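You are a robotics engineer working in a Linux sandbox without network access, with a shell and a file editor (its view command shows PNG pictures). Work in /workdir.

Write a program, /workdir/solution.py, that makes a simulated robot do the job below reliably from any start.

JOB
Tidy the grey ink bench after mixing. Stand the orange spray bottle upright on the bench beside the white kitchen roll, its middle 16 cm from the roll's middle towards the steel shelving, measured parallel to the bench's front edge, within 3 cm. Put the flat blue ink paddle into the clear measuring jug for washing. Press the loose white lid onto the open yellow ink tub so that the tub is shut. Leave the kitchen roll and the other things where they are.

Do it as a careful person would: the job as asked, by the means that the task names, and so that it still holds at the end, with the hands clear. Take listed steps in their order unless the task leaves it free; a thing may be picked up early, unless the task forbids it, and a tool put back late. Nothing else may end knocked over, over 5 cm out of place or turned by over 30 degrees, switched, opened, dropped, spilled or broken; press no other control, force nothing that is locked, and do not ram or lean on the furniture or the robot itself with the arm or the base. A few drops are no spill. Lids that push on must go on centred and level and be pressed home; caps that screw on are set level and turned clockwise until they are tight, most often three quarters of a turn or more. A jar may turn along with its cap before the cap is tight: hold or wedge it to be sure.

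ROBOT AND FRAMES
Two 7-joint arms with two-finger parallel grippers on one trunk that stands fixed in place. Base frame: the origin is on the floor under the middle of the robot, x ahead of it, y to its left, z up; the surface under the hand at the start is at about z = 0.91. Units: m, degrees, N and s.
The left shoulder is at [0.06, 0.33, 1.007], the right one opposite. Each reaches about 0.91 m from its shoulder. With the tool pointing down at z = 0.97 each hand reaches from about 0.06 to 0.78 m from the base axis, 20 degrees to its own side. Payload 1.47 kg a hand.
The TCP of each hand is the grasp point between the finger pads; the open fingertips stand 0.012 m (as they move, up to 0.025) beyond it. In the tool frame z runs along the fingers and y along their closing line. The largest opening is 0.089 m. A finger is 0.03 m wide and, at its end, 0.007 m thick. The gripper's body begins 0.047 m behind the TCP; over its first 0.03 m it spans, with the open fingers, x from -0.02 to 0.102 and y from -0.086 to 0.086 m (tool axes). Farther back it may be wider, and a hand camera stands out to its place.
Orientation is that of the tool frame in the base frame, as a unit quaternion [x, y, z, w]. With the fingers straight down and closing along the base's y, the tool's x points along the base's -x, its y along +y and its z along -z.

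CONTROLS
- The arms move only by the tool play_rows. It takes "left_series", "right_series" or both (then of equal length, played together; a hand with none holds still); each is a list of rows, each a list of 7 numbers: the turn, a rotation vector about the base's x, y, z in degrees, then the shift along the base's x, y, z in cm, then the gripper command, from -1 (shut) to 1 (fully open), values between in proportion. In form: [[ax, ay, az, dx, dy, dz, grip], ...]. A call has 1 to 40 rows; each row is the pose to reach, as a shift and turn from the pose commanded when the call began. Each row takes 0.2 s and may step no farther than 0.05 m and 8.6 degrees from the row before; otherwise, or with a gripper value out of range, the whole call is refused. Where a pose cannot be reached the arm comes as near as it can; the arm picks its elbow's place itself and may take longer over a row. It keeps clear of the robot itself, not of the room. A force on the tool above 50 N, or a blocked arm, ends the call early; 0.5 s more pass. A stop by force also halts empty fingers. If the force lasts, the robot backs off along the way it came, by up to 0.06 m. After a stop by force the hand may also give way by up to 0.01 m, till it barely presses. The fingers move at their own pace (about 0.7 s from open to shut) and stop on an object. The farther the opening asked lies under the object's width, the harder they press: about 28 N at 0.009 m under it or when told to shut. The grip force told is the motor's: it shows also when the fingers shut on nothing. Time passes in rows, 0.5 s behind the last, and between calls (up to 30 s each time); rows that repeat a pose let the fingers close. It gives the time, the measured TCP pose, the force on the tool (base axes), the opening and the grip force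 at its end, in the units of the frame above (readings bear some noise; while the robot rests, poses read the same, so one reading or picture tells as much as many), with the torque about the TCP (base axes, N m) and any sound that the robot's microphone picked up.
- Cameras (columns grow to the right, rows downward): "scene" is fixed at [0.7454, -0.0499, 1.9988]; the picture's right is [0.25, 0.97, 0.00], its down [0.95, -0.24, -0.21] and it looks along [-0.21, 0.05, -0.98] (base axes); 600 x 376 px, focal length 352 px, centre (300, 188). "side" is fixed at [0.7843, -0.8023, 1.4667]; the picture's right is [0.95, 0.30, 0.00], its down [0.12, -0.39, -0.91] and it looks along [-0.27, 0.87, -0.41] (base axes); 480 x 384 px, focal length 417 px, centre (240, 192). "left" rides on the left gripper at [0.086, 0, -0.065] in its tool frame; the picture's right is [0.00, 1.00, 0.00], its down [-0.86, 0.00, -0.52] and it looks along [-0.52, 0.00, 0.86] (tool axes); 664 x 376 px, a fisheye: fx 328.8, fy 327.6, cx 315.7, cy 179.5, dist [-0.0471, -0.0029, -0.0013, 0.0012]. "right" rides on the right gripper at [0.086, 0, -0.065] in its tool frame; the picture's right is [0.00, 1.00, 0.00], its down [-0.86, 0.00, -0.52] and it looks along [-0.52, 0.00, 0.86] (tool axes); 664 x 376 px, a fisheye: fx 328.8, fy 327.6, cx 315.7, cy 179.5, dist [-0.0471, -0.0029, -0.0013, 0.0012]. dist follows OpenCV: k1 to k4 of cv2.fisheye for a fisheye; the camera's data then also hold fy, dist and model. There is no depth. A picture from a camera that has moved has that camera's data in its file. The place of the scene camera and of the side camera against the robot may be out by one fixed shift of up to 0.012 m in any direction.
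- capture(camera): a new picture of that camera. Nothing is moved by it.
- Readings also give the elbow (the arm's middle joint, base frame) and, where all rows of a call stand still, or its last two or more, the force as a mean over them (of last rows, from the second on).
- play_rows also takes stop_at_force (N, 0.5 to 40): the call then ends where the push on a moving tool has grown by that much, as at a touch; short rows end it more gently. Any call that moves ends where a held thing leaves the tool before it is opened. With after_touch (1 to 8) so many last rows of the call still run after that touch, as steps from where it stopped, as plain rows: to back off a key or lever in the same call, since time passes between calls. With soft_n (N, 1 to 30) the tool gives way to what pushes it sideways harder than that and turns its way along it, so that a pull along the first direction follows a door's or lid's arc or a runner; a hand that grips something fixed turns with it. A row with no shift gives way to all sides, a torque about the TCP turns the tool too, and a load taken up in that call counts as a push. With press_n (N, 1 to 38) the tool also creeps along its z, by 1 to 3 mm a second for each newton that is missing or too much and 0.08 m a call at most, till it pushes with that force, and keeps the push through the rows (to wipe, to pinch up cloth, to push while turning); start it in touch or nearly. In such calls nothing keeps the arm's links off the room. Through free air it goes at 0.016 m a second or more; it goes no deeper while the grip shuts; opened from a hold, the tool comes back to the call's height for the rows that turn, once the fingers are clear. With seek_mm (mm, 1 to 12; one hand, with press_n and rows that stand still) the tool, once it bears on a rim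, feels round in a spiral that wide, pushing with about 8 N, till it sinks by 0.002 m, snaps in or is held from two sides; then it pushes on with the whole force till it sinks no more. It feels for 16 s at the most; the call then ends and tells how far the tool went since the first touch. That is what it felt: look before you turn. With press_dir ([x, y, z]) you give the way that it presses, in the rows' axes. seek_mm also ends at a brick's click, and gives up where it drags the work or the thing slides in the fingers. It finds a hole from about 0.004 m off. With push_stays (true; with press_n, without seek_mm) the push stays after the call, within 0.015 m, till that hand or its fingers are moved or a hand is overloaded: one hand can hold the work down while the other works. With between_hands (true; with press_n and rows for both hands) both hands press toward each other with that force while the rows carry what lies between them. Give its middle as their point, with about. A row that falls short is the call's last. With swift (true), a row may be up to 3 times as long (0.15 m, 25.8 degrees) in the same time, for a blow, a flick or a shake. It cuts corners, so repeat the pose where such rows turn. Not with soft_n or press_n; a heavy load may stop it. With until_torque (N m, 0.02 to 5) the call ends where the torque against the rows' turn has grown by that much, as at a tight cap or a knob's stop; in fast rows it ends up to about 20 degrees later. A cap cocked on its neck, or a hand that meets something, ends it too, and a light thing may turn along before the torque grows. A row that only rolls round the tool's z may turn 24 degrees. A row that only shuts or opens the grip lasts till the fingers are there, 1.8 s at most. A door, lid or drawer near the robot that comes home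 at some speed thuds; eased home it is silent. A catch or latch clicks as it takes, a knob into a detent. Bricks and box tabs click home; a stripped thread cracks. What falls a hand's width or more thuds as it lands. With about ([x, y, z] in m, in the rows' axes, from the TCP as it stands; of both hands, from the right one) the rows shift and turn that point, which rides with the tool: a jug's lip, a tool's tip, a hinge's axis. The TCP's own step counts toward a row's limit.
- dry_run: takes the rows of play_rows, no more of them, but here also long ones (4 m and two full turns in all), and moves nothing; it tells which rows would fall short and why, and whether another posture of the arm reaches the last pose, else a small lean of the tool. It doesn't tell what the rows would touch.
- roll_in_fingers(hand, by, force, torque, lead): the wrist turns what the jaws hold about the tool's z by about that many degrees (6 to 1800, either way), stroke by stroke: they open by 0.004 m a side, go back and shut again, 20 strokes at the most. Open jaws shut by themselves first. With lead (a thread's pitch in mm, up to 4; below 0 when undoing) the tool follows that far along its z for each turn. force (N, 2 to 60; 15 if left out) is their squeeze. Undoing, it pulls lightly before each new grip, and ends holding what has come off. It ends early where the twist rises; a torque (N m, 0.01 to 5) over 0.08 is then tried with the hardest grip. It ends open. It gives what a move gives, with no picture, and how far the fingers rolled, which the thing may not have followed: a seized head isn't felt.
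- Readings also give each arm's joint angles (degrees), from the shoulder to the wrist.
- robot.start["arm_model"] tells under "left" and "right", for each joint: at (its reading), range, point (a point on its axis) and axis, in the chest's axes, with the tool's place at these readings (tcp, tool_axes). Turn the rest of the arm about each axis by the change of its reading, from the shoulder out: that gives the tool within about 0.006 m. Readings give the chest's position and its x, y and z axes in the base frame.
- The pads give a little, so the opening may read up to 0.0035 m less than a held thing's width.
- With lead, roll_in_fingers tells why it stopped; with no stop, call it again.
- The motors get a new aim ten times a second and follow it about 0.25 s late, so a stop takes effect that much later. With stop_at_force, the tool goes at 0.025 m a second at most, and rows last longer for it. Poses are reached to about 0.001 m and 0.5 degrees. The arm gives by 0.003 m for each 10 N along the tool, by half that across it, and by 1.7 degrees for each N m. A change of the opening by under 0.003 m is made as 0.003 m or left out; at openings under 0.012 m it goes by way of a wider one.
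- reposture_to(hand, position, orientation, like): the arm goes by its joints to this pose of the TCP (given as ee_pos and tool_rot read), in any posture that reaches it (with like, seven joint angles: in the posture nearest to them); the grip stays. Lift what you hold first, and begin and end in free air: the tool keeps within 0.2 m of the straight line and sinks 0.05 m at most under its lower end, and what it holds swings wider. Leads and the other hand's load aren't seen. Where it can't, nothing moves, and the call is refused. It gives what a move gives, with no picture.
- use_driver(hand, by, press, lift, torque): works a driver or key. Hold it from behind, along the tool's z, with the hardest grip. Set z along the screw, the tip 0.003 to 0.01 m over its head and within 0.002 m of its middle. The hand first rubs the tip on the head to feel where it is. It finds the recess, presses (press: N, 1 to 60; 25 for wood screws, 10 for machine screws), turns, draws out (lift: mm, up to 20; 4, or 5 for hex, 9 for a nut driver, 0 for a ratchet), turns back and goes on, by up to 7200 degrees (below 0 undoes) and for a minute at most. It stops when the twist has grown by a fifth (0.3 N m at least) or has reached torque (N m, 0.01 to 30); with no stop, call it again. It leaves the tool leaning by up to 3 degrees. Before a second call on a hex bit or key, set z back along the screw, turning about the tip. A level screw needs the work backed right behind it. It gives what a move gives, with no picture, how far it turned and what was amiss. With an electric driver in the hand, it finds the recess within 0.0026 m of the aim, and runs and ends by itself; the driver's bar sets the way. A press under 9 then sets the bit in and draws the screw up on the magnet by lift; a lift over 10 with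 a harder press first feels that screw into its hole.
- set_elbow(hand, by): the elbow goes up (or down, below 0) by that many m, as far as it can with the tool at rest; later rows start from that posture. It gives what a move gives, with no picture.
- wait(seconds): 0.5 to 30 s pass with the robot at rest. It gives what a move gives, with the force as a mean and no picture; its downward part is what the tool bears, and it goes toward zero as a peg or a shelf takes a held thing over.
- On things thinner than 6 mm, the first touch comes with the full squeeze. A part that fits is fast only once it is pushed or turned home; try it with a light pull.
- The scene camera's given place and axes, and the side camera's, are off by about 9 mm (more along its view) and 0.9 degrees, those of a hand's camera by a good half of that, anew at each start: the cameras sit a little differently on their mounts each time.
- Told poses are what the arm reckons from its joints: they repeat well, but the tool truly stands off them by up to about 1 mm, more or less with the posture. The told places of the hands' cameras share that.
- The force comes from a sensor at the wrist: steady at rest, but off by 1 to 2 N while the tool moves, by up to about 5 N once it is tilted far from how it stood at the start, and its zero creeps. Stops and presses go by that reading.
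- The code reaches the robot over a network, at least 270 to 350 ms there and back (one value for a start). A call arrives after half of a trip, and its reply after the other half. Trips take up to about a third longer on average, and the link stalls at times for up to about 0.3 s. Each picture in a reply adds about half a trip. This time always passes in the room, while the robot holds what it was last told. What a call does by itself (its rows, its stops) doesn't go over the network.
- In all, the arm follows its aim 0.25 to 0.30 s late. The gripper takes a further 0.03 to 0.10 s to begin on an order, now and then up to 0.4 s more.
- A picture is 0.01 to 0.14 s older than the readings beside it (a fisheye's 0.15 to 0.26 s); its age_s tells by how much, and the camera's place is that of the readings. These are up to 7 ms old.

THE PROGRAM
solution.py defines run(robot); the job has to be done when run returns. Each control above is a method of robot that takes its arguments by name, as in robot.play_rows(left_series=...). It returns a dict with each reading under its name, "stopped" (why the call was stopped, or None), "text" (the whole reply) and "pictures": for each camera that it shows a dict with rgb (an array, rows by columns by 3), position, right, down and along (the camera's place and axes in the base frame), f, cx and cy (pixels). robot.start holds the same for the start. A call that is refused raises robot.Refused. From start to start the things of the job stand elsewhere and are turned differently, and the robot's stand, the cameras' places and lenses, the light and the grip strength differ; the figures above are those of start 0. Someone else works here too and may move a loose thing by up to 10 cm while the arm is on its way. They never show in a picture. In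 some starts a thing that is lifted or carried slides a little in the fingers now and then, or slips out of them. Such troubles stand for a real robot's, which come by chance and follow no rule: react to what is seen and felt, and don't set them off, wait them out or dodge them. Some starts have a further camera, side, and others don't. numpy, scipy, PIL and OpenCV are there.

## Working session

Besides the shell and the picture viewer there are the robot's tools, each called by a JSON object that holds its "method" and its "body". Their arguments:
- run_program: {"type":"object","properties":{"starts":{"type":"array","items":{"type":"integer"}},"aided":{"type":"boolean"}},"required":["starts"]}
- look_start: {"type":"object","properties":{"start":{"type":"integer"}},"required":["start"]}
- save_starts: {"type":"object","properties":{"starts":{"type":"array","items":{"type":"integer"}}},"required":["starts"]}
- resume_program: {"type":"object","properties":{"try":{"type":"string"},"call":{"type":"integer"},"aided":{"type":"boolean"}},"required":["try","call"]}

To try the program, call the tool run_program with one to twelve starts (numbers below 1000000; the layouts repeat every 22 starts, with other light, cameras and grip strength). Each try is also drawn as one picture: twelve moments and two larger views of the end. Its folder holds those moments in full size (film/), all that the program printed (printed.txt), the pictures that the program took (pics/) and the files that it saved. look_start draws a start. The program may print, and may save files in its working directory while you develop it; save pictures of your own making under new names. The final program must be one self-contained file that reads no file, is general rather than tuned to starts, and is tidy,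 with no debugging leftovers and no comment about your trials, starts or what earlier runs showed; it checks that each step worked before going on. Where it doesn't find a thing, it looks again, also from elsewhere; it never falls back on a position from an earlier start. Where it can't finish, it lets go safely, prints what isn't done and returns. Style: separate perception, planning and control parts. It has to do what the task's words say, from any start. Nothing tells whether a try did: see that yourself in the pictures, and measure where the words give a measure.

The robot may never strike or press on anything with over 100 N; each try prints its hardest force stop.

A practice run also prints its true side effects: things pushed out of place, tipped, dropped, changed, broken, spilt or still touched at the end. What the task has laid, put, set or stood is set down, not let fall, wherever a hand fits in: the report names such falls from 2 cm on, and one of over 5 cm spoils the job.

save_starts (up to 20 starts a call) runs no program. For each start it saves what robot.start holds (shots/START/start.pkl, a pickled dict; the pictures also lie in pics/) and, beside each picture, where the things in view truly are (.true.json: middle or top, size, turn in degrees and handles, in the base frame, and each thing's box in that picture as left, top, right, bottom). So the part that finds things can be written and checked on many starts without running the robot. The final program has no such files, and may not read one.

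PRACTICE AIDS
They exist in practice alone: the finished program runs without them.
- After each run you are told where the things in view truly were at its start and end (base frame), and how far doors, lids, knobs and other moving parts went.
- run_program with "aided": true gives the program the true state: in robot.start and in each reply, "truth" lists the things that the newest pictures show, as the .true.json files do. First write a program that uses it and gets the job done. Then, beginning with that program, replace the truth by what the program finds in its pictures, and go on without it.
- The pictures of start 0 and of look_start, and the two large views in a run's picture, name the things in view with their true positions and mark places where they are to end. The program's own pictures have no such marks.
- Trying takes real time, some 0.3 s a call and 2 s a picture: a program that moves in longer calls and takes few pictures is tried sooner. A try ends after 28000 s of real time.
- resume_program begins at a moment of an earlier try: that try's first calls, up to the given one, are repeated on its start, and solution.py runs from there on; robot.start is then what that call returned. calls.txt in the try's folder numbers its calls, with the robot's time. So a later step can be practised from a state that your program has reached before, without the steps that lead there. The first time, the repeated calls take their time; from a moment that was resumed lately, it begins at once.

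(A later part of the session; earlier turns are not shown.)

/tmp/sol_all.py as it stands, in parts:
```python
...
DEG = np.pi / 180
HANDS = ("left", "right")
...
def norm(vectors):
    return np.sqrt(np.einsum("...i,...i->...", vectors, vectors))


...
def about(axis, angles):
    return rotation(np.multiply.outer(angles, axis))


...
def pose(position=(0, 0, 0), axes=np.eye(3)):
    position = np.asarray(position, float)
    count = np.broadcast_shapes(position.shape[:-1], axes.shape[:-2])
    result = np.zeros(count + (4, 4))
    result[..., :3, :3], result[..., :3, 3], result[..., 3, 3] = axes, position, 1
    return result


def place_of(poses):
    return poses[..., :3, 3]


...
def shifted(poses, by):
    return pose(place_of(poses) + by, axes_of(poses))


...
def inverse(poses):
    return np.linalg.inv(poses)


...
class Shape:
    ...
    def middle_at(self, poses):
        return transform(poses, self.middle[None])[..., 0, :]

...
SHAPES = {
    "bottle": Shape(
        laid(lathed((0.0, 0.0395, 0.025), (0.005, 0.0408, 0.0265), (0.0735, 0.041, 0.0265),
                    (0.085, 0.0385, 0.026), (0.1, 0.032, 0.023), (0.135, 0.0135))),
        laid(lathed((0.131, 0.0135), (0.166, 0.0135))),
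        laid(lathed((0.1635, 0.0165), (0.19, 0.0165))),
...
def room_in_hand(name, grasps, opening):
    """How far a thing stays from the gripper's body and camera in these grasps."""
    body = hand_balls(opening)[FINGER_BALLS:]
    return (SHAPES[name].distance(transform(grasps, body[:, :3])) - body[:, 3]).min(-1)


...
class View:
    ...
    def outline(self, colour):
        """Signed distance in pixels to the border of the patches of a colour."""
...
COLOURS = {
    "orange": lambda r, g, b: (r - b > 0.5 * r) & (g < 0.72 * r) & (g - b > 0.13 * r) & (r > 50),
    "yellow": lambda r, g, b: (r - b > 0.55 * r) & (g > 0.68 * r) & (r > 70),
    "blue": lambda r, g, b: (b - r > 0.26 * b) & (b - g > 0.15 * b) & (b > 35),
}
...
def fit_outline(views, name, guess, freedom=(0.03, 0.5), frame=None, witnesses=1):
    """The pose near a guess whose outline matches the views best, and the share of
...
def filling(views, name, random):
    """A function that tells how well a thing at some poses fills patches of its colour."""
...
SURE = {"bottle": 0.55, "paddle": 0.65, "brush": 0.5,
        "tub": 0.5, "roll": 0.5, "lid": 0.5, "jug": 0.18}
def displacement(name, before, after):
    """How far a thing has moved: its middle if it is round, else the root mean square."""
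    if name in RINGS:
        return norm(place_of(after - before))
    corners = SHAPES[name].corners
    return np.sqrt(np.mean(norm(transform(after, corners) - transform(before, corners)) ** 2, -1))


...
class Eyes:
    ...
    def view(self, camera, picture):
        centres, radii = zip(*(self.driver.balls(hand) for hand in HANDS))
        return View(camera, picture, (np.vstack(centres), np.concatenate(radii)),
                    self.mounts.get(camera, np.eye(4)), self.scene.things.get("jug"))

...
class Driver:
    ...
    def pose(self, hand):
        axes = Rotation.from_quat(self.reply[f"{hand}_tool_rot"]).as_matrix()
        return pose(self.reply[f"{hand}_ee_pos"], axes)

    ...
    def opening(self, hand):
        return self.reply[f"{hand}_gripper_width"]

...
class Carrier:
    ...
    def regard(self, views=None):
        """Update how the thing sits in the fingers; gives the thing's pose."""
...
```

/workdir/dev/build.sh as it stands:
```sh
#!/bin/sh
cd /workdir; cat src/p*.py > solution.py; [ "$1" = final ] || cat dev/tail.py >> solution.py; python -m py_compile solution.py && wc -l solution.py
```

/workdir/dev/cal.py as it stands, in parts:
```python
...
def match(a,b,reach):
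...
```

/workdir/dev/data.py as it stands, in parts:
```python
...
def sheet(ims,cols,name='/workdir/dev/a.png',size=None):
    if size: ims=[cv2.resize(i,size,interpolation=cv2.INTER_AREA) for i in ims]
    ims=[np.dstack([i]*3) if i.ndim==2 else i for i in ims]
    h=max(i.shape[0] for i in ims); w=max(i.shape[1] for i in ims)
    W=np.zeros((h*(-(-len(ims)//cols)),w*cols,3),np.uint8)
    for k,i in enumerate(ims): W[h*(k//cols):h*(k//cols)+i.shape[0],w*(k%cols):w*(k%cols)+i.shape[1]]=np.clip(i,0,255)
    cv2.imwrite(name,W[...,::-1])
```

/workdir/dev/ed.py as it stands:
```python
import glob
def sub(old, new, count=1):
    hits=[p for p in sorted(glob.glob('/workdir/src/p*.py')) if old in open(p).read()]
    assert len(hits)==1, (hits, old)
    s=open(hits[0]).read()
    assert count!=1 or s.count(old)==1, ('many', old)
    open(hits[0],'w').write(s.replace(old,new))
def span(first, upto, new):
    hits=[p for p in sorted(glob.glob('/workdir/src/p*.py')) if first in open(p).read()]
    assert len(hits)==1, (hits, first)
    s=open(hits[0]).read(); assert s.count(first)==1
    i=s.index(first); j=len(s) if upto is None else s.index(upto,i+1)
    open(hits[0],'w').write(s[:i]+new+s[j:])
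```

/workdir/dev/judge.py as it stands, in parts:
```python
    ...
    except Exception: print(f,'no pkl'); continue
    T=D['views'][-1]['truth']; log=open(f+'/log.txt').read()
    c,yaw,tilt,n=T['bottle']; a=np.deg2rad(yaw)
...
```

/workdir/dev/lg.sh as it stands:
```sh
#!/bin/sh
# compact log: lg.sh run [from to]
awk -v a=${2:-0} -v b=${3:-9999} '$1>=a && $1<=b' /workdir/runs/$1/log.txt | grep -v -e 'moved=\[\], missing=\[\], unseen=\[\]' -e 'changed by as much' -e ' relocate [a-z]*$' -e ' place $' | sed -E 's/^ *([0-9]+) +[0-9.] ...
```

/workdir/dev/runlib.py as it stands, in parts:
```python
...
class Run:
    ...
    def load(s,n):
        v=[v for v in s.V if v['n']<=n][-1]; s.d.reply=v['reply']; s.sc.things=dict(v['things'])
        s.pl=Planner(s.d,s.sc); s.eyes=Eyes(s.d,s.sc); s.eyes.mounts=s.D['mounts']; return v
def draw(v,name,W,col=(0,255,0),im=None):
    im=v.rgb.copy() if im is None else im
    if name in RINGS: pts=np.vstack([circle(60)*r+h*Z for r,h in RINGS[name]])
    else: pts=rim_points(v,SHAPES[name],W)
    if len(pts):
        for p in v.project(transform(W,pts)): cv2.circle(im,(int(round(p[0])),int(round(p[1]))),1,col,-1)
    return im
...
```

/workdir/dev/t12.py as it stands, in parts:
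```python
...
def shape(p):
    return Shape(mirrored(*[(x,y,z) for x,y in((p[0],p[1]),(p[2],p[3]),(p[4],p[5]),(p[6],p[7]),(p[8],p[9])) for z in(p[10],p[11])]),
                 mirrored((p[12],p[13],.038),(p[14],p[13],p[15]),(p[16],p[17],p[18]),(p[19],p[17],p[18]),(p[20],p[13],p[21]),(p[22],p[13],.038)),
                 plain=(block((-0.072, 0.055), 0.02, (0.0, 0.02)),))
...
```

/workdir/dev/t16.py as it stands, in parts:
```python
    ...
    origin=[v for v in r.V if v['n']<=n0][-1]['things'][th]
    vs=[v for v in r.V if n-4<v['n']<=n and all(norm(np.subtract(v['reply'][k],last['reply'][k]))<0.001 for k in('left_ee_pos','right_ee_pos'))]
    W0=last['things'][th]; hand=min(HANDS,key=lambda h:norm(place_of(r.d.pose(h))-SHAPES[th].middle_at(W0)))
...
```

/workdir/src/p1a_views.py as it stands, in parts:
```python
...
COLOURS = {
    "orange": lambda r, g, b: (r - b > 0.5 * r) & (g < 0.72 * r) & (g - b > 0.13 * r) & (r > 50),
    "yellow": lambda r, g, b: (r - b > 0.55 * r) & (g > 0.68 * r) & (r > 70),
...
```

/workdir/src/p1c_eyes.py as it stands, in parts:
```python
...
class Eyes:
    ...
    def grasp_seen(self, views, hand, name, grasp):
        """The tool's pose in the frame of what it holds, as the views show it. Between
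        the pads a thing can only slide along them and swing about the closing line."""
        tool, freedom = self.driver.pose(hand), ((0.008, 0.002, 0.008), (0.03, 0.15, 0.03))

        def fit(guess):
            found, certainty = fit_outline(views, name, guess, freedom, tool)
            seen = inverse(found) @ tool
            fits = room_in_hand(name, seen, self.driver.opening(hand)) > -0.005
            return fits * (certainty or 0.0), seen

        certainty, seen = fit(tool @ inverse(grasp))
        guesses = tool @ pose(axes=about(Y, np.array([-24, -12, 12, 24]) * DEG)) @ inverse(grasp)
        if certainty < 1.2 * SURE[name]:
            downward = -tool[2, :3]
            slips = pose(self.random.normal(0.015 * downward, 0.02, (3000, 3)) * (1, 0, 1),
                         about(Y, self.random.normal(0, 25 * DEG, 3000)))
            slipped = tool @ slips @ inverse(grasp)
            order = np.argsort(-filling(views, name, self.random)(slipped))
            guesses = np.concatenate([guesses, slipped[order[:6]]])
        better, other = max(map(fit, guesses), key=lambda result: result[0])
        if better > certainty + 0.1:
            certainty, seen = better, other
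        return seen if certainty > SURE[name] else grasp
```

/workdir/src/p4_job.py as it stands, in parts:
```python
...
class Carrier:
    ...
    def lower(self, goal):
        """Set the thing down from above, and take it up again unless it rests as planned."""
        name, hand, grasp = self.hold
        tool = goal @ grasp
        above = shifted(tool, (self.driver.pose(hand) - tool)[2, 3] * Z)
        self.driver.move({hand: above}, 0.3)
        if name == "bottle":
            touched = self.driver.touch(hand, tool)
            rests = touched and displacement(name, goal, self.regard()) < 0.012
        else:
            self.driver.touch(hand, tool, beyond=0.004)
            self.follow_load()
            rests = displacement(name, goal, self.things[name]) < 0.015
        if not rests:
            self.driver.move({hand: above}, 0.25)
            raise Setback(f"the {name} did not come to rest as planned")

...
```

```bash
cd /workdir/dev && cat > t17.py <<'E'
from far2 import *
r=Run('034_start70'); n=80; last=r.load(n); th='bottle'; hand='left'
vs=[v for v in r.V if n-3<v['n']<=n]; views=[r.view(v) for v in vs]; tool=r.d.pose(hand); W0=last['things'][th]
O=[v for v in r.V if v['n']<=75][-1]['things'][th]
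fr=((0.008, 0.002, 0.008), (0.03, 0.15, 0.03))
fill=filling(views,th,r.eyes.random)
for W in (W0,shifted(W0,-.015*Z),shifted(W0,-.03*Z),O):
    f,c=fit_outline(views,th,W,fr,tool); print(np.round(place_of(inverse(f)@tool),3),c,fill(W[None]),fill(f[None]),[fit_outline([v],th,f,(1e-5,1e-5))[1] for v in views])
g=inverse(W0)@tool
slips = pose(r.eyes.random.normal(0.015 * -tool[2,:3], 0.02, (3000, 3)) * (1, 0, 1),about(Y, r.eyes.random.normal(0, 25 * DEG, 3000)))
s=tool@slips@inverse(g); m=fill(s); o=np.argsort(-m)[:8]
for i in o: print(m[i].round(2),np.round(place_of(inverse(s[i])@tool),3),np.arccos(s[i][2,0])/DEG,fit_outline(views,th,s[i],fr,tool)[1],room_in_hand(th,inverse(s[i])@tool,.08))
E
python t17.py
```

```text
[ 0.076 -0.002 -0.013] 0.5383121260588988 [0.2131] [0.1901] [np.float64(0.49275362318840565), np.float64(1.0), np.float64(0.3833333333333334)]
[ 0.084 -0.003 -0.037] 0.609406166047338 [0.2811] [0.5534] [np.float64(0.5277777777777777), np.float64(1.0), np.float64(0.7471264367816088)]
[ 0.083 -0.002 -0.041] 0.5463760758561089 [0.4065] [0.5555] [np.float64(0.4150943396226414), np.float64(1.0), np.float64(0.8631578947368421)]
[ 0.082 -0.002 -0.042] 0.5136215394987413 [0.5218] [0.5411] [np.float64(0.38317757009345793), np.float64(1.0), np.float64(0.8736842105263157)]
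0.57 [ 0.09  -0.    -0.032] 73.79144870447281 0.5969304351118337 -0.0007055413459503487
0.57 [ 0.078 -0.    -0.052] 103.00035838787565 0.5137173304900075 0.061764507284928036
0.56 [ 0.091 -0.    -0.033] 73.23194911886625 0.5998349659883924 -0.001387370882728542
0.56 [ 0.089 -0.    -0.039] 84.6212401896225 0.6080214547140715 0.02778797246465611
0.56 [ 0.092 -0.    -0.032] 71.5509850842685 0.6039826218928533 -0.005030379402617916
0.56 [ 0.089 -0.    -0.034] 78.94374398614721 0.5980294995794063 0.011621212126477955
0.56 [ 0.094 -0.    -0.031] 58.67350826821029 0.5128339932734481 -0.03134177308998325
0.56 [ 0.092 -0.    -0.027] 71.31672732802119 0.5771035734261157 -0.0092887624387769
```

```bash
cd /workdir/dev && cat > e6.py <<'E'
from ed import *
span('''        tool, freedom = self.driver.pose(hand), ((0.008''',None,'''        tool, freedom = self.driver.pose(hand), ((0.008, 0.002, 0.008), (0.03, 0.15, 0.03))
        filled = filling(views, name, self.random)

        def fit(guess):
            found, certainty = fit_outline(views, name, guess, freedom, tool)
            seen = inverse(found) @ tool
            if certainty is None or room_in_hand(name, seen, self.driver.opening(hand)) < -0.005:
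                return 0.0, 0.0, grasp
            return certainty + 0.5 * filled(found), certainty, seen

        merit, certainty, seen = fit(tool @ inverse(grasp))
        guesses = tool @ pose(axes=about(Y, np.array([-24, -12, 12, 24]) * DEG)) @ inverse(grasp)
        if certainty < 1.2 * SURE[name]:
            downward = -tool[2, :3]
            slips = pose(self.random.normal(0.015 * downward, 0.02, (3000, 3)) * (1, 0, 1),
                         about(Y, self.random.normal(0, 25 * DEG, 3000)))
            slipped = tool @ slips @ inverse(grasp)
            guesses = np.concatenate([guesses, slipped[np.argsort(-filled(slipped))[:6]]])
        other = max(map(fit, guesses), key=lambda result: result[0])
        if other[0] > merit + 0.1:
            _, certainty, seen = other
        return seen if certainty > SURE[name] else grasp
''')
E
python e6.py && sh build.sh && (python t14.py $(cd ../runs; ls -d 034_* 033_*) > t14.out 2>&1 & python t14.py $(cd ../runs; ls -d 029_* 031_* 022_start16) > t14b.out 2>&1; wait); cat t14.out t14b.out | grep -c ^ok; cat t14.out t14b.out | grep -v ^ok | awk '!/^BAD/ || $12>6.5 || ($6-$10)^2>36'; grep -e '034_start70 80' -e '033_start70 127' -e '033_start70 188' t14.out
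```

```text
2548 solution.py
342
BAD 033_start66 78 bottle true 3 prior 0 seen 3 err 6.8 age 0 room 9 shift 4 [0.5s]
BAD 033_start66 84 bottle true 1 prior 0 seen 0 err 6.7 age 0 room 8 shift 0 [0.3s]
BAD 034_start57 142 paddle true 6 prior 1 seen 13 err 2.5 age 0 room 30 shift 6 [0.4s]
BAD 034_start64 100 bottle true 0 prior 0 seen 1 err 8.4 age 0 room 6 shift 2 [0.3s]
BAD 034_start70 80 bottle true 95 prior 95 seen 89 err 8.8 age 0 room 35 shift 37 [0.7s]
BAD 034_start76 161 paddle true 44 prior 43 seen 39 err 12.0 age 0 room 29 shift 1 [0.2s]
  tilt=lambda W:np.arccos(W[2,ax])/DEG

BAD 031_start51 110 paddle true 0 prior 0 seen 6 err 7.3 age 0 room 40 shift 13 [0.3s]
ok 033_start70 127 bottle true 110 prior 95 seen 108 err 4.3 age 0 room 21 shift 6 [0.4s]
ok 033_start70 188 bottle true 95 prior 95 seen 95 err 1.5 age 0 room 8 shift 2 [0.8s]
BAD 034_start70 80 bottle true 95 prior 95 seen 89 err 8.8 age 0 room 35 shift 37 [0.7s]
```

```bash
cd /workdir/dev && sh lg.sh 034_start64 60 110 | grep -e seen -e touch -e plan; cat > t15.py <<'E'
from far2 import *
ims=[]
for a in sys.argv[1:]:
  name,ns=a.split(':'); r=Run(name)
  for n in map(int,ns.split(',')):
    vs=[v for v in r.V if n-3<v['n']<=n]
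    for v in vs:
        w=r.view(v); im=w.rgb.copy(); m=np.abs(w.outline('orange'))<0.8; im[m]=(0,0,255); im=draw(w,'bottle',v['things']['bottle'],im=im); im=(im*(0.6+0.4*w.clear[...,None])).astype(np.uint8); ims.append(im)
sheet(ims,3)
E
python t15.py 034_start64:100 033_start66:84
```

```text
67  plan left c6.4 (.085 .000 .003) tilt-35.0 cam-1 
81 seen bottle (.083 .001 .003) tilt-32.9 cam-1 was (.086 .000 .002) tilt-34.9 cam-1 cert 1.0 err[4.5,-0.6,0.2] w.0792 tt 95 
85  seen bottle (.083 -.001 .003) tilt-33.4 cam-1 was (.083 .001 .003) tilt-32.9 cam-1 cert 0.95 err[-0.3,-2.9,0.2] w.0792 tt 84 
89  seen bottle (.082 .000 .003) tilt-35.4 cam-1 was (.083 -.001 .003) tilt-33.4 cam-1 cert 0.86 err[-2.4,-1.2,2.7] w.0792 tt 44 
94  seen bottle (.082 .001 .005) tilt-35.6 cam-1 was (.082 .000 .003) tilt-35.4 cam-1 cert 0.84 err[-1.8,-2.6,5.3] w.0792 tt 2 
97   touch True dz 5.4 F[ 0.7 -0.3 -4.2] [-1,18,16,103,-66,68,-67] 
100   seen bottle (.079 .001 .006) tilt-36.0 cam-1 was (.082 .001 .005) tilt-35.6 cam-1 cert 0.85 err[-3.3,-2.9,7.2] w.0792 tt 0 
105  review Review(moved=[bottle],missing=[],unseen=[]) {bot: 0.83} 
```

View /workdir/dev/a.png

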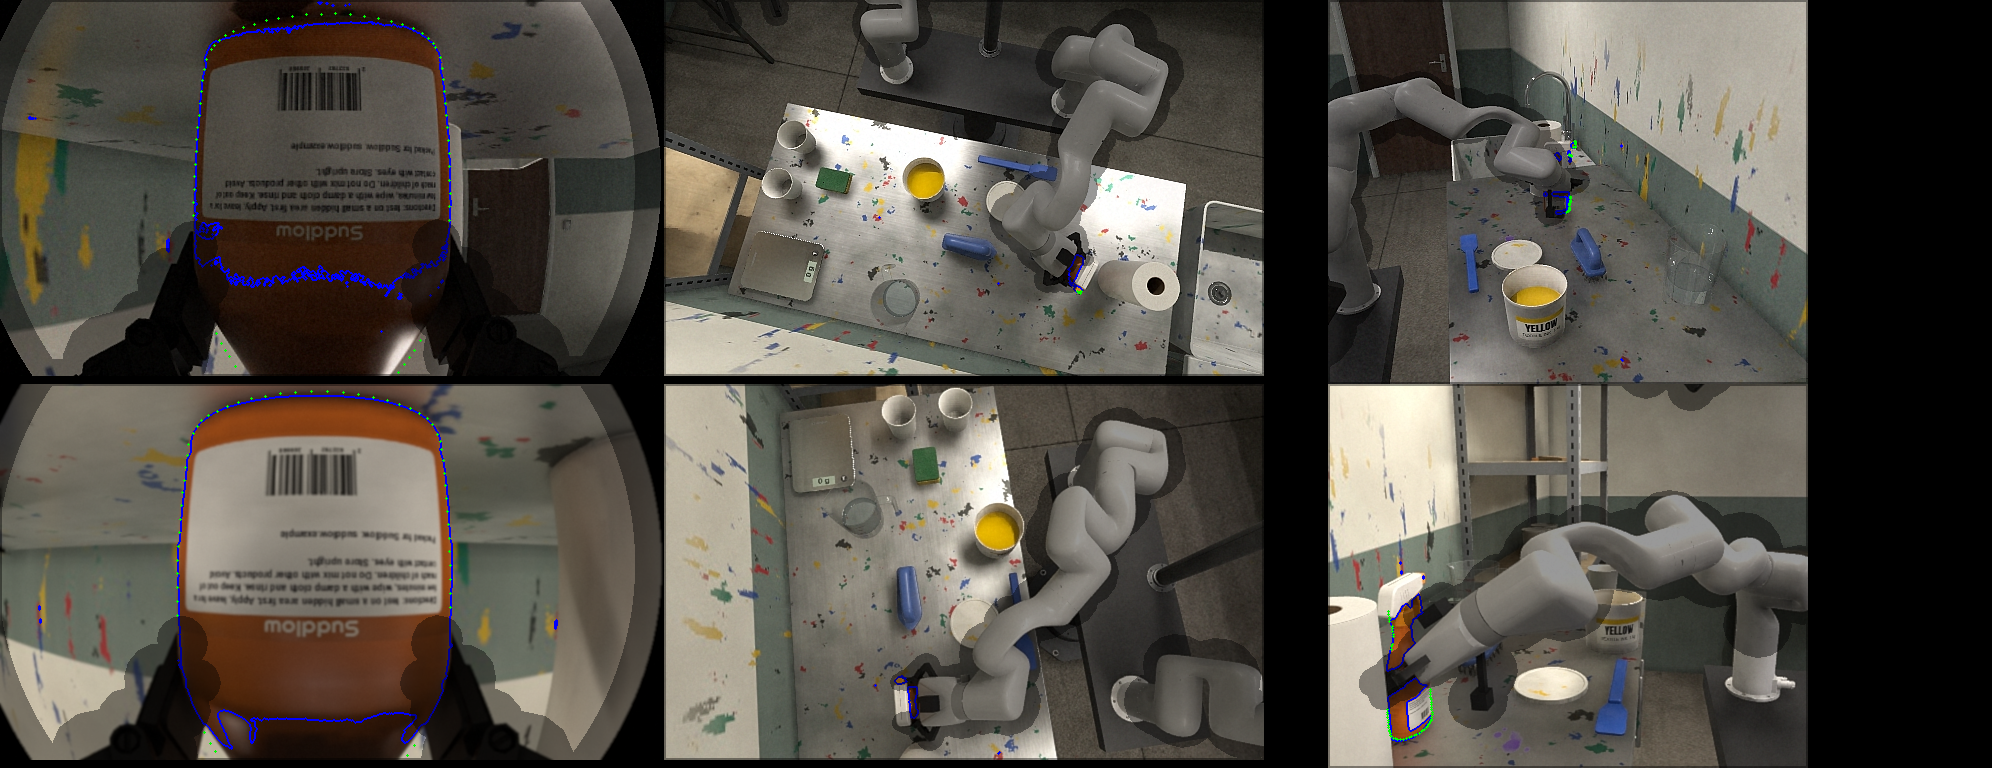

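```bash
cd /workdir/dev && cat > t18.py <<'E'
from far2 import *
import re
cases=[]
for name in sys.argv[1:]:
    try: r=Run(name)
    except Exception as e: continue
    for l in open(r.f+'/log.txt'):
        m=re.match(r' *(\d+) +\S+ +grasp_seen -> (bottle) ',l)
        if not m: continue
        n=int(m[1]); th=m[2]; last=r.load(n)
        if last['n']!=n or th not in last['things']: continue
        vs=[v for v in r.V if n-4<v['n']<=n and all(norm(np.subtract(v['reply'][k],last['reply'][k]))<0.001 for k in('left_ee_pos','right_ee_pos'))]
        if len(vs)<2: continue
        W0=last['things'][th]; hand=min(HANDS,key=lambda h:norm(place_of(r.d.pose(h))-SHAPES[th].middle_at(W0)))
        views=[r.view(v) for v in vs]; tool=r.d.pose(hand); tr=last['truth'][th]
        W0=shifted(W0,tr[0]-SHAPES[th].middle_at(W0))
        if abs(np.arccos(np.clip(W0[2,0],-1,1))/DEG-tr[2])>4: continue
        row=[]
        for lo,gb,rb in VAR if 0 else ((50,.13,.5),(35,.13,.5),(25,.13,.5),(30,.08,.5),(30,.08,.42),(30,.05,.45)):
            COLOURS['orange']=lambda r,g,b:(r-b>rb*r)&(g<.72*r)&(g-b>gb*r)&(r>lo)
            for v in views: v.outlines={}
            f,c=fit_outline(views,th,W0,((0.008, 0.002, 0.008), (0.03, 0.15, 0.03)),tool)
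            row.append((norm(SHAPES[th].middle_at(f)-tr[0])*1e3,c or 0,abs(np.arccos(np.clip(f[2,0],-1,1))/DEG-tr[2])))
        cases.append(row)
c=np.array(cases); print(len(c))
for i in range(c.shape[1]): print('err mean %.2f p95 %.1f max %.1f | cert mean %.3f p5 %.2f | tilt mean %.2f max %.1f'%(c[:,i,0].mean(),np.percentile(c[:,i,0],95),c[:,i,0].max(),c[:,i,1].mean(),np.percentile(c[:,i,1],5),c[:,i,2].mean(),c[:,i,2].max()))
E
(python t18.py $(cd ../runs; ls -d 034_* 033_*) & python t18.py $(cd ../runs; ls -d 029_* 031_*) ; wait)
```

```text
96
err mean 2.44 p95 4.9 max 5.3 | cert mean 0.877 p5 0.68 | tilt mean 0.90 max 5.8
err mean 2.38 p95 4.6 max 5.6 | cert mean 0.883 p5 0.68 | tilt mean 0.89 max 5.3
err mean 2.34 p95 4.6 max 5.6 | cert mean 0.880 p5 0.67 | tilt mean 0.89 max 5.3
err mean 2.34 p95 4.6 max 5.2 | cert mean 0.883 p5 0.69 | tilt mean 0.89 max 5.3
err mean 2.22 p95 4.5 max 5.8 | cert mean 0.893 p5 0.70 | tilt mean 0.93 max 5.3
err mean 2.27 p95 4.5 max 5.8 | cert mean 0.891 p5 0.69 | tilt mean 0.92 max 5.9
143
err mean 2.24 p95 5.4 max 8.5 | cert mean 0.884 p5 0.67 | tilt mean 0.88 max 6.3
err mean 2.20 p95 5.2 max 6.9 | cert mean 0.887 p5 0.66 | tilt mean 0.92 max 6.3
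err mean 2.22 p95 5.0 max 6.9 | cert mean 0.887 p5 0.67 | tilt mean 0.95 max 6.3
err mean 2.20 p95 5.2 max 6.9 | cert mean 0.887 p5 0.65 | tilt mean 0.95 max 6.3
err mean 2.19 p95 5.5 max 7.5 | cert mean 0.899 p5 0.72 | tilt mean 0.94 max 6.0
err mean 2.17 p95 5.2 max 7.0 | cert mean 0.896 p5 0.70 | tilt mean 0.93 max 6.1
```

```bash
cd /workdir/dev && python - <<'E'
from ed import *
sub('(g - b > 0.13 * r) & (r > 50)','(g - b > 0.13 * r) & (r > 35)')
sub('displacement(name, goal, self.regard()) < 0.012','displacement(name, goal, self.regard()) < 0.014')
E
sh build.sh
```

```text
2548 solution.py
```

{"method": "run_program", "body": {"starts": [65,67,68,69,71,73,77,78,79,80,81,82], "aided": true}}

```text
start 65: the program ran to its end; ended at 573 s after 258 calls; force stops 0; side effects: none; picture: runs/035_start65/film.png
truly, at the start (base frame, m): small spray bottle middle [0.767, 0.21, 0.932], turned 91.0 degrees; ink bench worktop top [0.588, 0.1, 0.91], turned -90.0 degrees; blue ink paddle middle [0.314, 0.295, 0.916], turned 89.0 degrees; measuring jug middle [0.461, -0.113, 0.982], turned -8.0 degrees; yellow ink tub middle [0.47, 0.115, 0.964], turned 102.0 degrees
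truly, at the end (base frame, m): small spray bottle middle [0.573, 0.392, 1.022], turned 137.0 degrees; ink bench worktop top [0.588, 0.1, 0.91], turned -90.0 degrees; blue ink paddle middle [0.471, -0.109, 1.021], turned -178.0 degrees; measuring jug middle [0.461, -0.113, 0.982], turned -8.0 degrees; yellow ink tub middle [0.468, 0.107, 0.964], turned 101.0 degrees; small spray bottle trigger middle [0.596, 0.371, 1.09], turned to -0.0 degrees (shut 0.0, open 20.0); mixing cup middle [0.4, -0.45, 0.955], turned 90.0 degrees; kitchen roll middle [0.57, 0.553, 1.025], turned 90.0 degrees
truly, parts that move: kitchen scale tare button slides from 0 (shut) to 2 (open) mm: -0 at the start, -0 to -0 on the way, -0 at the end; small spray bottle trigger turns from 0 (shut) to 20 (open) degrees: -0 at the start, -0 to -0 on the way, -0 at the end
The bench is tidy.

start 67: the program ran to its end; ended at 897 s after 384 calls; force stops 0; side effects: none; picture: runs/035_start67/film.png
truly, at the start (base frame, m): small spray bottle middle [0.867, 0.133, 0.932], turned 91.0 degrees; ink bench worktop top [0.688, 0.05, 0.91], turned -90.0 degrees; blue ink paddle middle [0.435, 0.203, 0.916], turned 90.0 degrees; measuring jug middle [0.885, -0.122, 0.982], turned -101.0 degrees; yellow ink tub middle [0.5, -0.159, 0.964], turned -59.0 degrees; yellow ink tub lid middle [0.55, 0.193, 0.915], turned 90.0 degrees
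truly, at the end (base frame, m): small spray bottle middle [0.679, 0.29, 1.022], turned 106.0 degrees; ink bench worktop top [0.688, 0.05, 0.91], turned -90.0 degrees; blue ink paddle middle [0.863, -0.1, 1.02], turned -17.0 degrees; measuring jug middle [0.885, -0.122, 0.982], turned -101.0 degrees; yellow ink tub middle [0.5, -0.164, 0.964], turned -58.0 degrees
truly, parts that move: small spray bottle trigger turns from 0 (shut) to 20 (open) degrees: -0 at the start, -0 to -0 on the way, -0 at the end; top ink bench drawer slides from 0 (shut) to 475 (open) mm: 0 at the start, 0 to 0 on the way, 0 at the end; second ink bench drawer slides from 0 (shut) to 475 (open) mm: 0 at the start, 0 to 0 on the way, 0 at the end; left ink bench cupboard door turns from 0 (shut) to 94 (open) degrees: 0 at the start, 0 to 0 on the way, 0 at the end; kitchen scale tare button slides from 0 (shut) to 2 (open) mm: -0 at the start, -0 to -0 on the way, -0 at the end
Setback: the bottle has slipped out of the fingers.
Setback: the paddle is no longer before the fingers.
Setback: the paddle has slipped out of the fingers.
The bench is tidy.

start 68: the program ran to its end; ended at 575 s after 253 calls; force stops 0; side effects: none; picture: runs/035_start68/film.png
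truly, at the start (base frame, m): small spray bottle middle [0.767, 0.215, 0.932], turned 91.0 degrees; ink bench worktop top [0.588, 0.1, 0.91], turned -90.0 degrees; blue ink paddle middle [0.335, 0.285, 0.916], turned 90.0 degrees; measuring jug middle [0.544, -0.081, 0.982], turned -50.0 degrees; yellow ink tub middle [0.365, -0.076, 0.964], turned 89.0 degrees; yellow ink tub lid middle [0.45, 0.275, 0.915], turned 90.0 degrees
truly, at the end (base frame, m): small spray bottle middle [0.596, 0.351, 1.022], turned 120.0 degrees; ink bench worktop top [0.588, 0.1, 0.91], turned -90.0 degrees; blue ink paddle middle [0.552, -0.052, 1.021], turned -134.0 degrees; measuring jug middle [0.544, -0.081, 0.982], turned -50.0 degrees; yellow ink tub middle [0.366, -0.082, 0.964], turned 89.0 degrees; mixing cup middle [0.4, -0.45, 0.955], turned 90.0 degrees; small spray bottle trigger middle [0.612, 0.324, 1.09], turned to -0.0 degrees (shut 0.0, open 20.0)
truly, parts that move: kitchen scale tare button slides from 0 (shut) to 2 (open) mm: -0 at the start, -0 to -0 on the way, -0 at the end; small spray bottle trigger turns from 0 (shut) to 20 (open) degrees: -0 at the start, -0 to -0 on the way, -0 at the end
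The bench is tidy.

start 69: the program ran to its end; ended at 585 s after 254 calls; force stops 0; side effects: none; picture: runs/035_start69/film.png
truly, at the start (base frame, m): small spray bottle middle [0.817, 0.127, 0.932], turned 91.0 degrees; ink bench worktop top [0.638, 0.05, 0.91], turned -90.0 degrees; blue ink paddle middle [0.385, 0.197, 0.916], turned 90.0 degrees; measuring jug middle [0.622, -0.2, 0.982], turned 168.0 degrees; yellow ink tub middle [0.531, 0.041, 0.964], turned -92.0 degrees; yellow ink tub lid middle [0.5, 0.187, 0.915], turned 90.0 degrees; scrubbing brush middle [0.659, 0.103, 0.952], turned 89.0 degrees
truly, at the end (base frame, m): small spray bottle middle [0.632, 0.366, 1.022], turned 169.0 degrees; ink bench worktop top [0.638, 0.05, 0.91], turned -90.0 degrees; blue ink paddle middle [0.658, -0.191, 1.021], turned -149.0 degrees; measuring jug middle [0.622, -0.2, 0.982], turned 168.0 degrees; yellow ink tub middle [0.53, 0.035, 0.964], turned -91.0 degrees; mixing cup middle [0.45, -0.5, 0.955], turned 90.0 degrees
truly, parts that move: kitchen scale tare button slides from 0 (shut) to 2 (open) mm: -0 at the start, -0 to -0 on the way, -0 at the end; small spray bottle trigger turns from 0 (shut) to 20 (open) degrees: -0 at the start, -0 to -0 on the way, -0 at the end; top ink bench drawer slides from 0 (shut) to 475 (open) mm: 0 at the start, 0 to 0 on the way, 0 at the end; second ink bench drawer slides from 0 (shut) to 475 (open) mm: 0 at the start, 0 to 0 on the way, 0 at the end; left ink bench cupboard door turns from 0 (shut) to 94 (open) degrees: 0 at the start, 0 to 0 on the way, 0 at the end
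The bench is tidy.

start 71: the program ran to its end; ended at 720 s after 302 calls; force stops 0; side effects: none; picture: runs/035_start71/film.png
truly, at the start (base frame, m): small spray bottle middle [0.767, 0.163, 0.932], turned 91.0 degrees; ink bench worktop top [0.588, 0.1, 0.91], turned -90.0 degrees; blue ink paddle middle [0.34, 0.253, 0.916], turned 95.0 degrees; measuring jug middle [0.631, -0.103, 0.982], turned -70.0 degrees; yellow ink tub middle [0.389, -0.09, 0.964], turned -125.0 degrees; yellow ink tub lid middle [0.45, 0.223, 0.915], turned 90.0 degrees; scrubbing brush middle [0.609, 0.139, 0.952], turned 89.0 degrees; sponge middle [0.5, -0.32, 0.926]; kitchen roll middle [0.577, 0.488, 1.025], turned 90.0 degrees
truly, at the end (base frame, m): small spray bottle middle [0.585, 0.328, 1.022], turned 154.0 degrees; ink bench worktop top [0.588, 0.1, 0.91], turned -90.0 degrees; blue ink paddle middle [0.648, -0.076, 1.021], turned -149.0 degrees; measuring jug middle [0.631, -0.103, 0.982], turned -70.0 degrees; yellow ink tub middle [0.386, -0.098, 0.964], turned -124.0 degrees; mixing cup middle [0.4, -0.45, 0.955], turned 90.0 degrees; small spray bottle trigger middle [0.613, 0.315, 1.09], turned to -0.0 degrees (shut 0.0, open 20.0); kitchen roll middle [0.577, 0.488, 1.025], turned 90.0 degrees
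truly, parts that move: kitchen scale tare button slides from 0 (shut) to 2 (open) mm: -0 at the start, -0 to -0 on the way, -0 at the end; small spray bottle trigger turns from 0 (shut) to 20 (open) degrees: -0 at the start, -0 to -0 on the way, -0 at the end; top ink bench drawer slides from 0 (shut) to 475 (open) mm: 0 at the start, 0 to 0 on the way, 0 at the end; second ink bench drawer slides from 0 (shut) to 475 (open) mm: 0 at the start, 0 to 0 on the way, 0 at the end
Setback: the paddle has slipped out of the fingers.
Setback: the paddle has slipped out of the fingers.
The bench is tidy.

start 73: the program ran to its end; ended at 518 s after 232 calls; force stops 0; side effects: none; picture: runs/035_start73/film.png
truly, at the start (base frame, m): small spray bottle middle [0.767, 0.024, 0.932], turned 91.0 degrees; ink bench worktop top [0.588, 0.0, 0.91], turned -90.0 degrees; blue ink paddle middle [0.335, 0.094, 0.916], turned 90.0 degrees; measuring jug middle [0.821, -0.273, 0.982], turned 136.0 degrees; yellow ink tub middle [0.405, -0.223, 0.964], turned 172.0 degrees; yellow ink tub lid middle [0.45, 0.084, 0.915], turned 90.0 degrees
truly, at the end (base frame, m): small spray bottle middle [0.6, 0.201, 1.022], turned 121.0 degrees; ink bench worktop top [0.588, 0.0, 0.91], turned -90.0 degrees; blue ink paddle middle [0.808, -0.27, 1.02], turned -27.0 degrees; measuring jug middle [0.821, -0.273, 0.982], turned 136.0 degrees; yellow ink tub middle [0.403, -0.228, 0.964], turned 173.0 degrees; yellow ink tub lid middle [0.403, -0.228, 1.016], turned 91.0 degrees; mixing cup middle [0.4, -0.55, 0.955], turned 90.0 degrees
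truly, parts that move: kitchen scale tare button slides from 0 (shut) to 2 (open) mm: -0 at the start, -0 to -0 on the way, -0 at the end; small spray bottle trigger turns from 0 (shut) to 20 (open) degrees: -0 at the start, -0 to -0 on the way, -0 at the end
The bench is tidy.

start 77: the program ran to its end; ended at 551 s after 240 calls; force stops 0; side effects: none; picture: runs/035_start77/film.png
truly, at the start (base frame, m): small spray bottle middle [0.817, 0.072, 0.932], turned 91.0 degrees; ink bench worktop top [0.638, 0.0, 0.91], turned -90.0 degrees; blue ink paddle middle [0.363, 0.202, 0.916], turned 83.0 degrees; measuring jug middle [0.839, -0.224, 0.982], turned -122.0 degrees; yellow ink tub middle [0.438, -0.07, 0.964], turned 27.0 degrees; yellow ink tub lid middle [0.5, 0.132, 0.915], turned 90.0 degrees
truly, at the end (base frame, m): small spray bottle middle [0.665, 0.323, 1.022], turned 166.0 degrees; ink bench worktop top [0.638, 0.0, 0.91], turned -90.0 degrees; blue ink paddle middle [0.827, -0.193, 1.02], turned -43.0 degrees; measuring jug middle [0.839, -0.224, 0.982], turned -122.0 degrees; yellow ink tub middle [0.436, -0.077, 0.964], turned 29.0 degrees; mixing cup middle [0.45, -0.55, 0.955], turned 90.0 degrees
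truly, parts that move: kitchen scale tare button slides from 0 (shut) to 2 (open) mm: -0 at the start, -0 to -0 on the way, -0 at the end; small spray bottle trigger turns from 0 (shut) to 20 (open) degrees: -0 at the start, -0 to -0 on the way, -0 at the end; top ink bench drawer slides from 0 (shut) to 475 (open) mm: 0 at the start, 0 to 0 on the way, 0 at the end; second ink bench drawer slides from 0 (shut) to 475 (open) mm: 0 at the start, 0 to 0 on the way, 0 at the end; third ink bench drawer slides from 0 (shut) to 475 (open) mm: 0 at the start, 0 to 0 on the way, 0 at the end
Setback: the paddle has shifted in the fingers.
The bench is tidy.

start 78: the program ran to its end; ended at 520 s after 231 calls; force stops 0; side effects: none; picture: runs/035_start78/film.png
truly, at the start (base frame, m): small spray bottle middle [0.817, 0.143, 0.932], turned 91.0 degrees; ink bench worktop top [0.638, 0.1, 0.91], turned -90.0 degrees; blue ink paddle middle [0.385, 0.213, 0.916], turned 90.0 degrees; measuring jug middle [0.57, -0.122, 0.982], turned -3.0 degrees; yellow ink tub middle [0.375, -0.038, 0.964], turned 175.0 degrees; yellow ink tub lid middle [0.5, 0.203, 0.915], turned 90.0 degrees
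truly, at the end (base frame, m): small spray bottle middle [0.624, 0.335, 1.022], turned 105.0 degrees; ink bench worktop top [0.638, 0.1, 0.91], turned -90.0 degrees; blue ink paddle middle [0.579, -0.127, 1.021], turned 165.0 degrees; measuring jug middle [0.57, -0.122, 0.982], turned -3.0 degrees; yellow ink tub middle [0.374, -0.043, 0.964], turned 176.0 degrees; mixing cup middle [0.45, -0.45, 0.955], turned 90.0 degrees
truly, parts that move: kitchen scale tare button slides from 0 (shut) to 2 (open) mm: -0 at the start, -0 to -0 on the way, -0 at the end; small spray bottle trigger turns from 0 (shut) to 20 (open) degrees: -0 at the start, -0 to -0 on the way, -0 at the end; top ink bench drawer slides from 0 (shut) to 475 (open) mm: 0 at the start, 0 to 0 on the way, 0 at the end; second ink bench drawer slides from 0 (shut) to 475 (open) mm: 0 at the start, 0 to 0 on the way, 0 at the end; left ink bench cupboard door turns from 0 (shut) to 94 (open) degrees: 0 at the start, 0 to 0 on the way, 0 at the end
The bench is tidy.

start 79: the program ran to its end; ended at 837 s after 366 calls; force stops 0; side effects: none; picture: runs/035_start79/film.png
truly, at the start (base frame, m): small spray bottle middle [0.817, 0.093, 0.932], turned 91.0 degrees; ink bench worktop top [0.638, 0.05, 0.91], turned -90.0 degrees; blue ink paddle middle [0.477, 0.346, 0.916], turned -179.0 degrees; measuring jug middle [0.762, -0.132, 0.982], turned 88.0 degrees; yellow ink tub middle [0.514, -0.105, 0.964], turned -113.0 degrees; yellow ink tub lid middle [0.5, 0.153, 0.915], turned 90.0 degrees
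truly, at the end (base frame, m): small spray bottle middle [0.661, 0.377, 1.022], turned 167.0 degrees; ink bench worktop top [0.638, 0.05, 0.91], turned -90.0 degrees; blue ink paddle middle [0.755, -0.121, 1.02], turned -75.0 degrees; measuring jug middle [0.762, -0.132, 0.982], turned 88.0 degrees; yellow ink tub middle [0.511, -0.111, 0.964], turned -113.0 degrees; mixing cup middle [0.45, -0.5, 0.955], turned 90.0 degrees
truly, parts that move: kitchen scale tare button slides from 0 (shut) to 2 (open) mm: -0 at the start, -0 to -0 on the way, -0 at the end; small spray bottle trigger turns from 0 (shut) to 20 (open) degrees: -0 at the start, -0 to -0 on the way, -0 at the end; top ink bench drawer slides from 0 (shut) to 475 (open) mm: 0 at the start, 0 to 0 on the way, 0 at the end; second ink bench drawer slides from 0 (shut) to 475 (open) mm: 0 at the start, 0 to 0 on the way, 0 at the end; left ink bench cupboard door turns from 0 (shut) to 94 (open) degrees: 0 at the start, 0 to 0 on the way, 0 at the end
Setback: the bottle has slipped out of the fingers.
Setback: the bottle has slipped out of the fingers.
Setback: the paddle is no longer before the fingers.
Setback: the paddle has slipped out of the fingers.
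The bench is tidy.

start 80: the program ran to its end; ended at 583 s after 259 calls; force stops 0; side effects: none; picture: runs/035_start80/film.png
truly, at the start (base frame, m): small spray bottle middle [0.79, 0.165, 0.932], turned 159.0 degrees; ink bench worktop top [0.588, 0.05, 0.91], turned -90.0 degrees; blue ink paddle middle [0.386, 0.438, 0.916], turned 96.0 degrees; measuring jug middle [0.837, 0.051, 0.982], turned 105.0 degrees; yellow ink tub middle [0.336, -0.056, 0.964], turned -107.0 degrees; mixing cup middle [0.4, -0.5, 0.955], turned 90.0 degrees; mixing cup middle [0.55, -0.5, 0.955], turned 90.0 degrees; yellow ink tub lid middle [0.45, 0.194, 0.915], turned 90.0 degrees; sponge middle [0.5, -0.37, 0.926]; kitchen roll middle [0.574, 0.436, 1.025], turned 90.0 degrees; scrubbing brush middle [0.609, 0.11, 0.952], turned 89.0 degrees
truly, at the end (base frame, m): small spray bottle middle [0.581, 0.274, 1.022], turned 152.0 degrees; ink bench worktop top [0.588, 0.05, 0.91], turned -90.0 degrees; blue ink paddle middle [0.815, 0.045, 1.02], turned -16.0 degrees; measuring jug middle [0.837, 0.051, 0.982], turned 105.0 degrees; yellow ink tub middle [0.337, -0.061, 0.964], turned -107.0 degrees; mixing cup middle [0.4, -0.5, 0.955], turned 90.0 degrees; kitchen roll middle [0.574, 0.436, 1.025], turned 90.0 degrees
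truly, parts that move: kitchen scale tare button slides from 0 (shut) to 2 (open) mm: -0 at the start, -0 to -0 on the way, -0 at the end; small spray bottle trigger turns from 0 (shut) to 20 (open) degrees: -0 at the start, -0 to -0 on the way, -0 at the end; top ink bench drawer slides from 0 (shut) to 475 (open) mm: 0 at the start, 0 to 0 on the way, 0 at the end; second ink bench drawer slides from 0 (shut) to 475 (open) mm: 0 at the start, 0 to 0 on the way, 0 at the end
The bench is tidy.

start 81: the program ran to its end; ended at 724 s after 316 calls; force stops 0; side effects: none; picture: runs/035_start81/film.png
truly, at the start (base frame, m): small spray bottle middle [0.817, 0.171, 0.932], turned 91.0 degrees; ink bench worktop top [0.638, 0.1, 0.91], turned -90.0 degrees; blue ink paddle middle [0.385, 0.241, 0.916], turned 90.0 degrees; measuring jug middle [0.478, -0.157, 0.982], turned 105.0 degrees; yellow ink tub middle [0.506, 0.08, 0.964], turned 170.0 degrees; sponge middle [0.55, -0.32, 0.926]
truly, at the end (base frame, m): small spray bottle middle [0.646, 0.381, 1.022], turned 162.0 degrees; ink bench worktop top [0.638, 0.1, 0.91], turned -90.0 degrees; blue ink paddle middle [0.478, -0.197, 1.021], turned 75.0 degrees; measuring jug middle [0.478, -0.157, 0.982], turned 105.0 degrees; yellow ink tub middle [0.505, 0.075, 0.964], turned 170.0 degrees; mixing cup middle [0.45, -0.45, 0.955], turned 90.0 degrees
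truly, parts that move: kitchen scale tare button slides from 0 (shut) to 2 (open) mm: -0 at the start, -0 to -0 on the way, -0 at the end; small spray bottle trigger turns from 0 (shut) to 20 (open) degrees: -0 at the start, -0 to -0 on the way, -0 at the end; top ink bench drawer slides from 0 (shut) to 475 (open) mm: 0 at the start, 0 to 0 on the way, 0 at the end; second ink bench drawer slides from 0 (shut) to 475 (open) mm: 0 at the start, 0 to 0 on the way, 0 at the end; left ink bench cupboard door turns from 0 (shut) to 94 (open) degrees: 0 at the start, 0 to 0 on the way, 0 at the end
Setback: the bottle has slipped out of the fingers.
Setback: the paddle has slipped out of the fingers.
The bench is tidy.

start 82: the program ran to its end; ended at 516 s after 233 calls; force stops 0; side effects: none; picture: runs/035_start82/film.png
truly, at the start (base frame, m): small spray bottle middle [0.867, 0.11, 0.932], turned 91.0 degrees; ink bench worktop top [0.688, 0.1, 0.91], turned -90.0 degrees; blue ink paddle middle [0.514, 0.382, 0.916], turned 63.0 degrees; measuring jug middle [0.849, -0.153, 0.982], turned 70.0 degrees; yellow ink tub middle [0.525, -0.152, 0.964], turned 33.0 degrees; yellow ink tub lid middle [0.55, 0.17, 0.915], turned 90.0 degrees
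truly, at the end (base frame, m): small spray bottle middle [0.702, 0.377, 1.022], turned 152.0 degrees; ink bench worktop top [0.688, 0.1, 0.91], turned -90.0 degrees; blue ink paddle middle [0.821, -0.154, 1.02], turned -28.0 degrees; measuring jug middle [0.849, -0.153, 0.982], turned 70.0 degrees; yellow ink tub middle [0.525, -0.157, 0.964], turned 31.0 degrees
truly, parts that move: small spray bottle trigger turns from 0 (shut) to 20 (open) degrees: -0 at the start, -0 to -0 on the way, -0 at the end; kitchen scale tare button slides from 0 (shut) to 2 (open) mm: -0 at the start, -0 to -0 on the way, -0 at the end; top ink bench drawer slides from 0 (shut) to 475 (open) mm: 0 at the start, 0 to 0 on the way, 0 at the end; second ink bench drawer slides from 0 (shut) to 475 (open) mm: 0 at the start, 0 to 0 on the way, 0 at the end; left ink bench cupboard door turns from 0 (shut) to 94 (open) degrees: 0 at the start, 0 to 0 on the way, 0 at the end
The bench is tidy.
```

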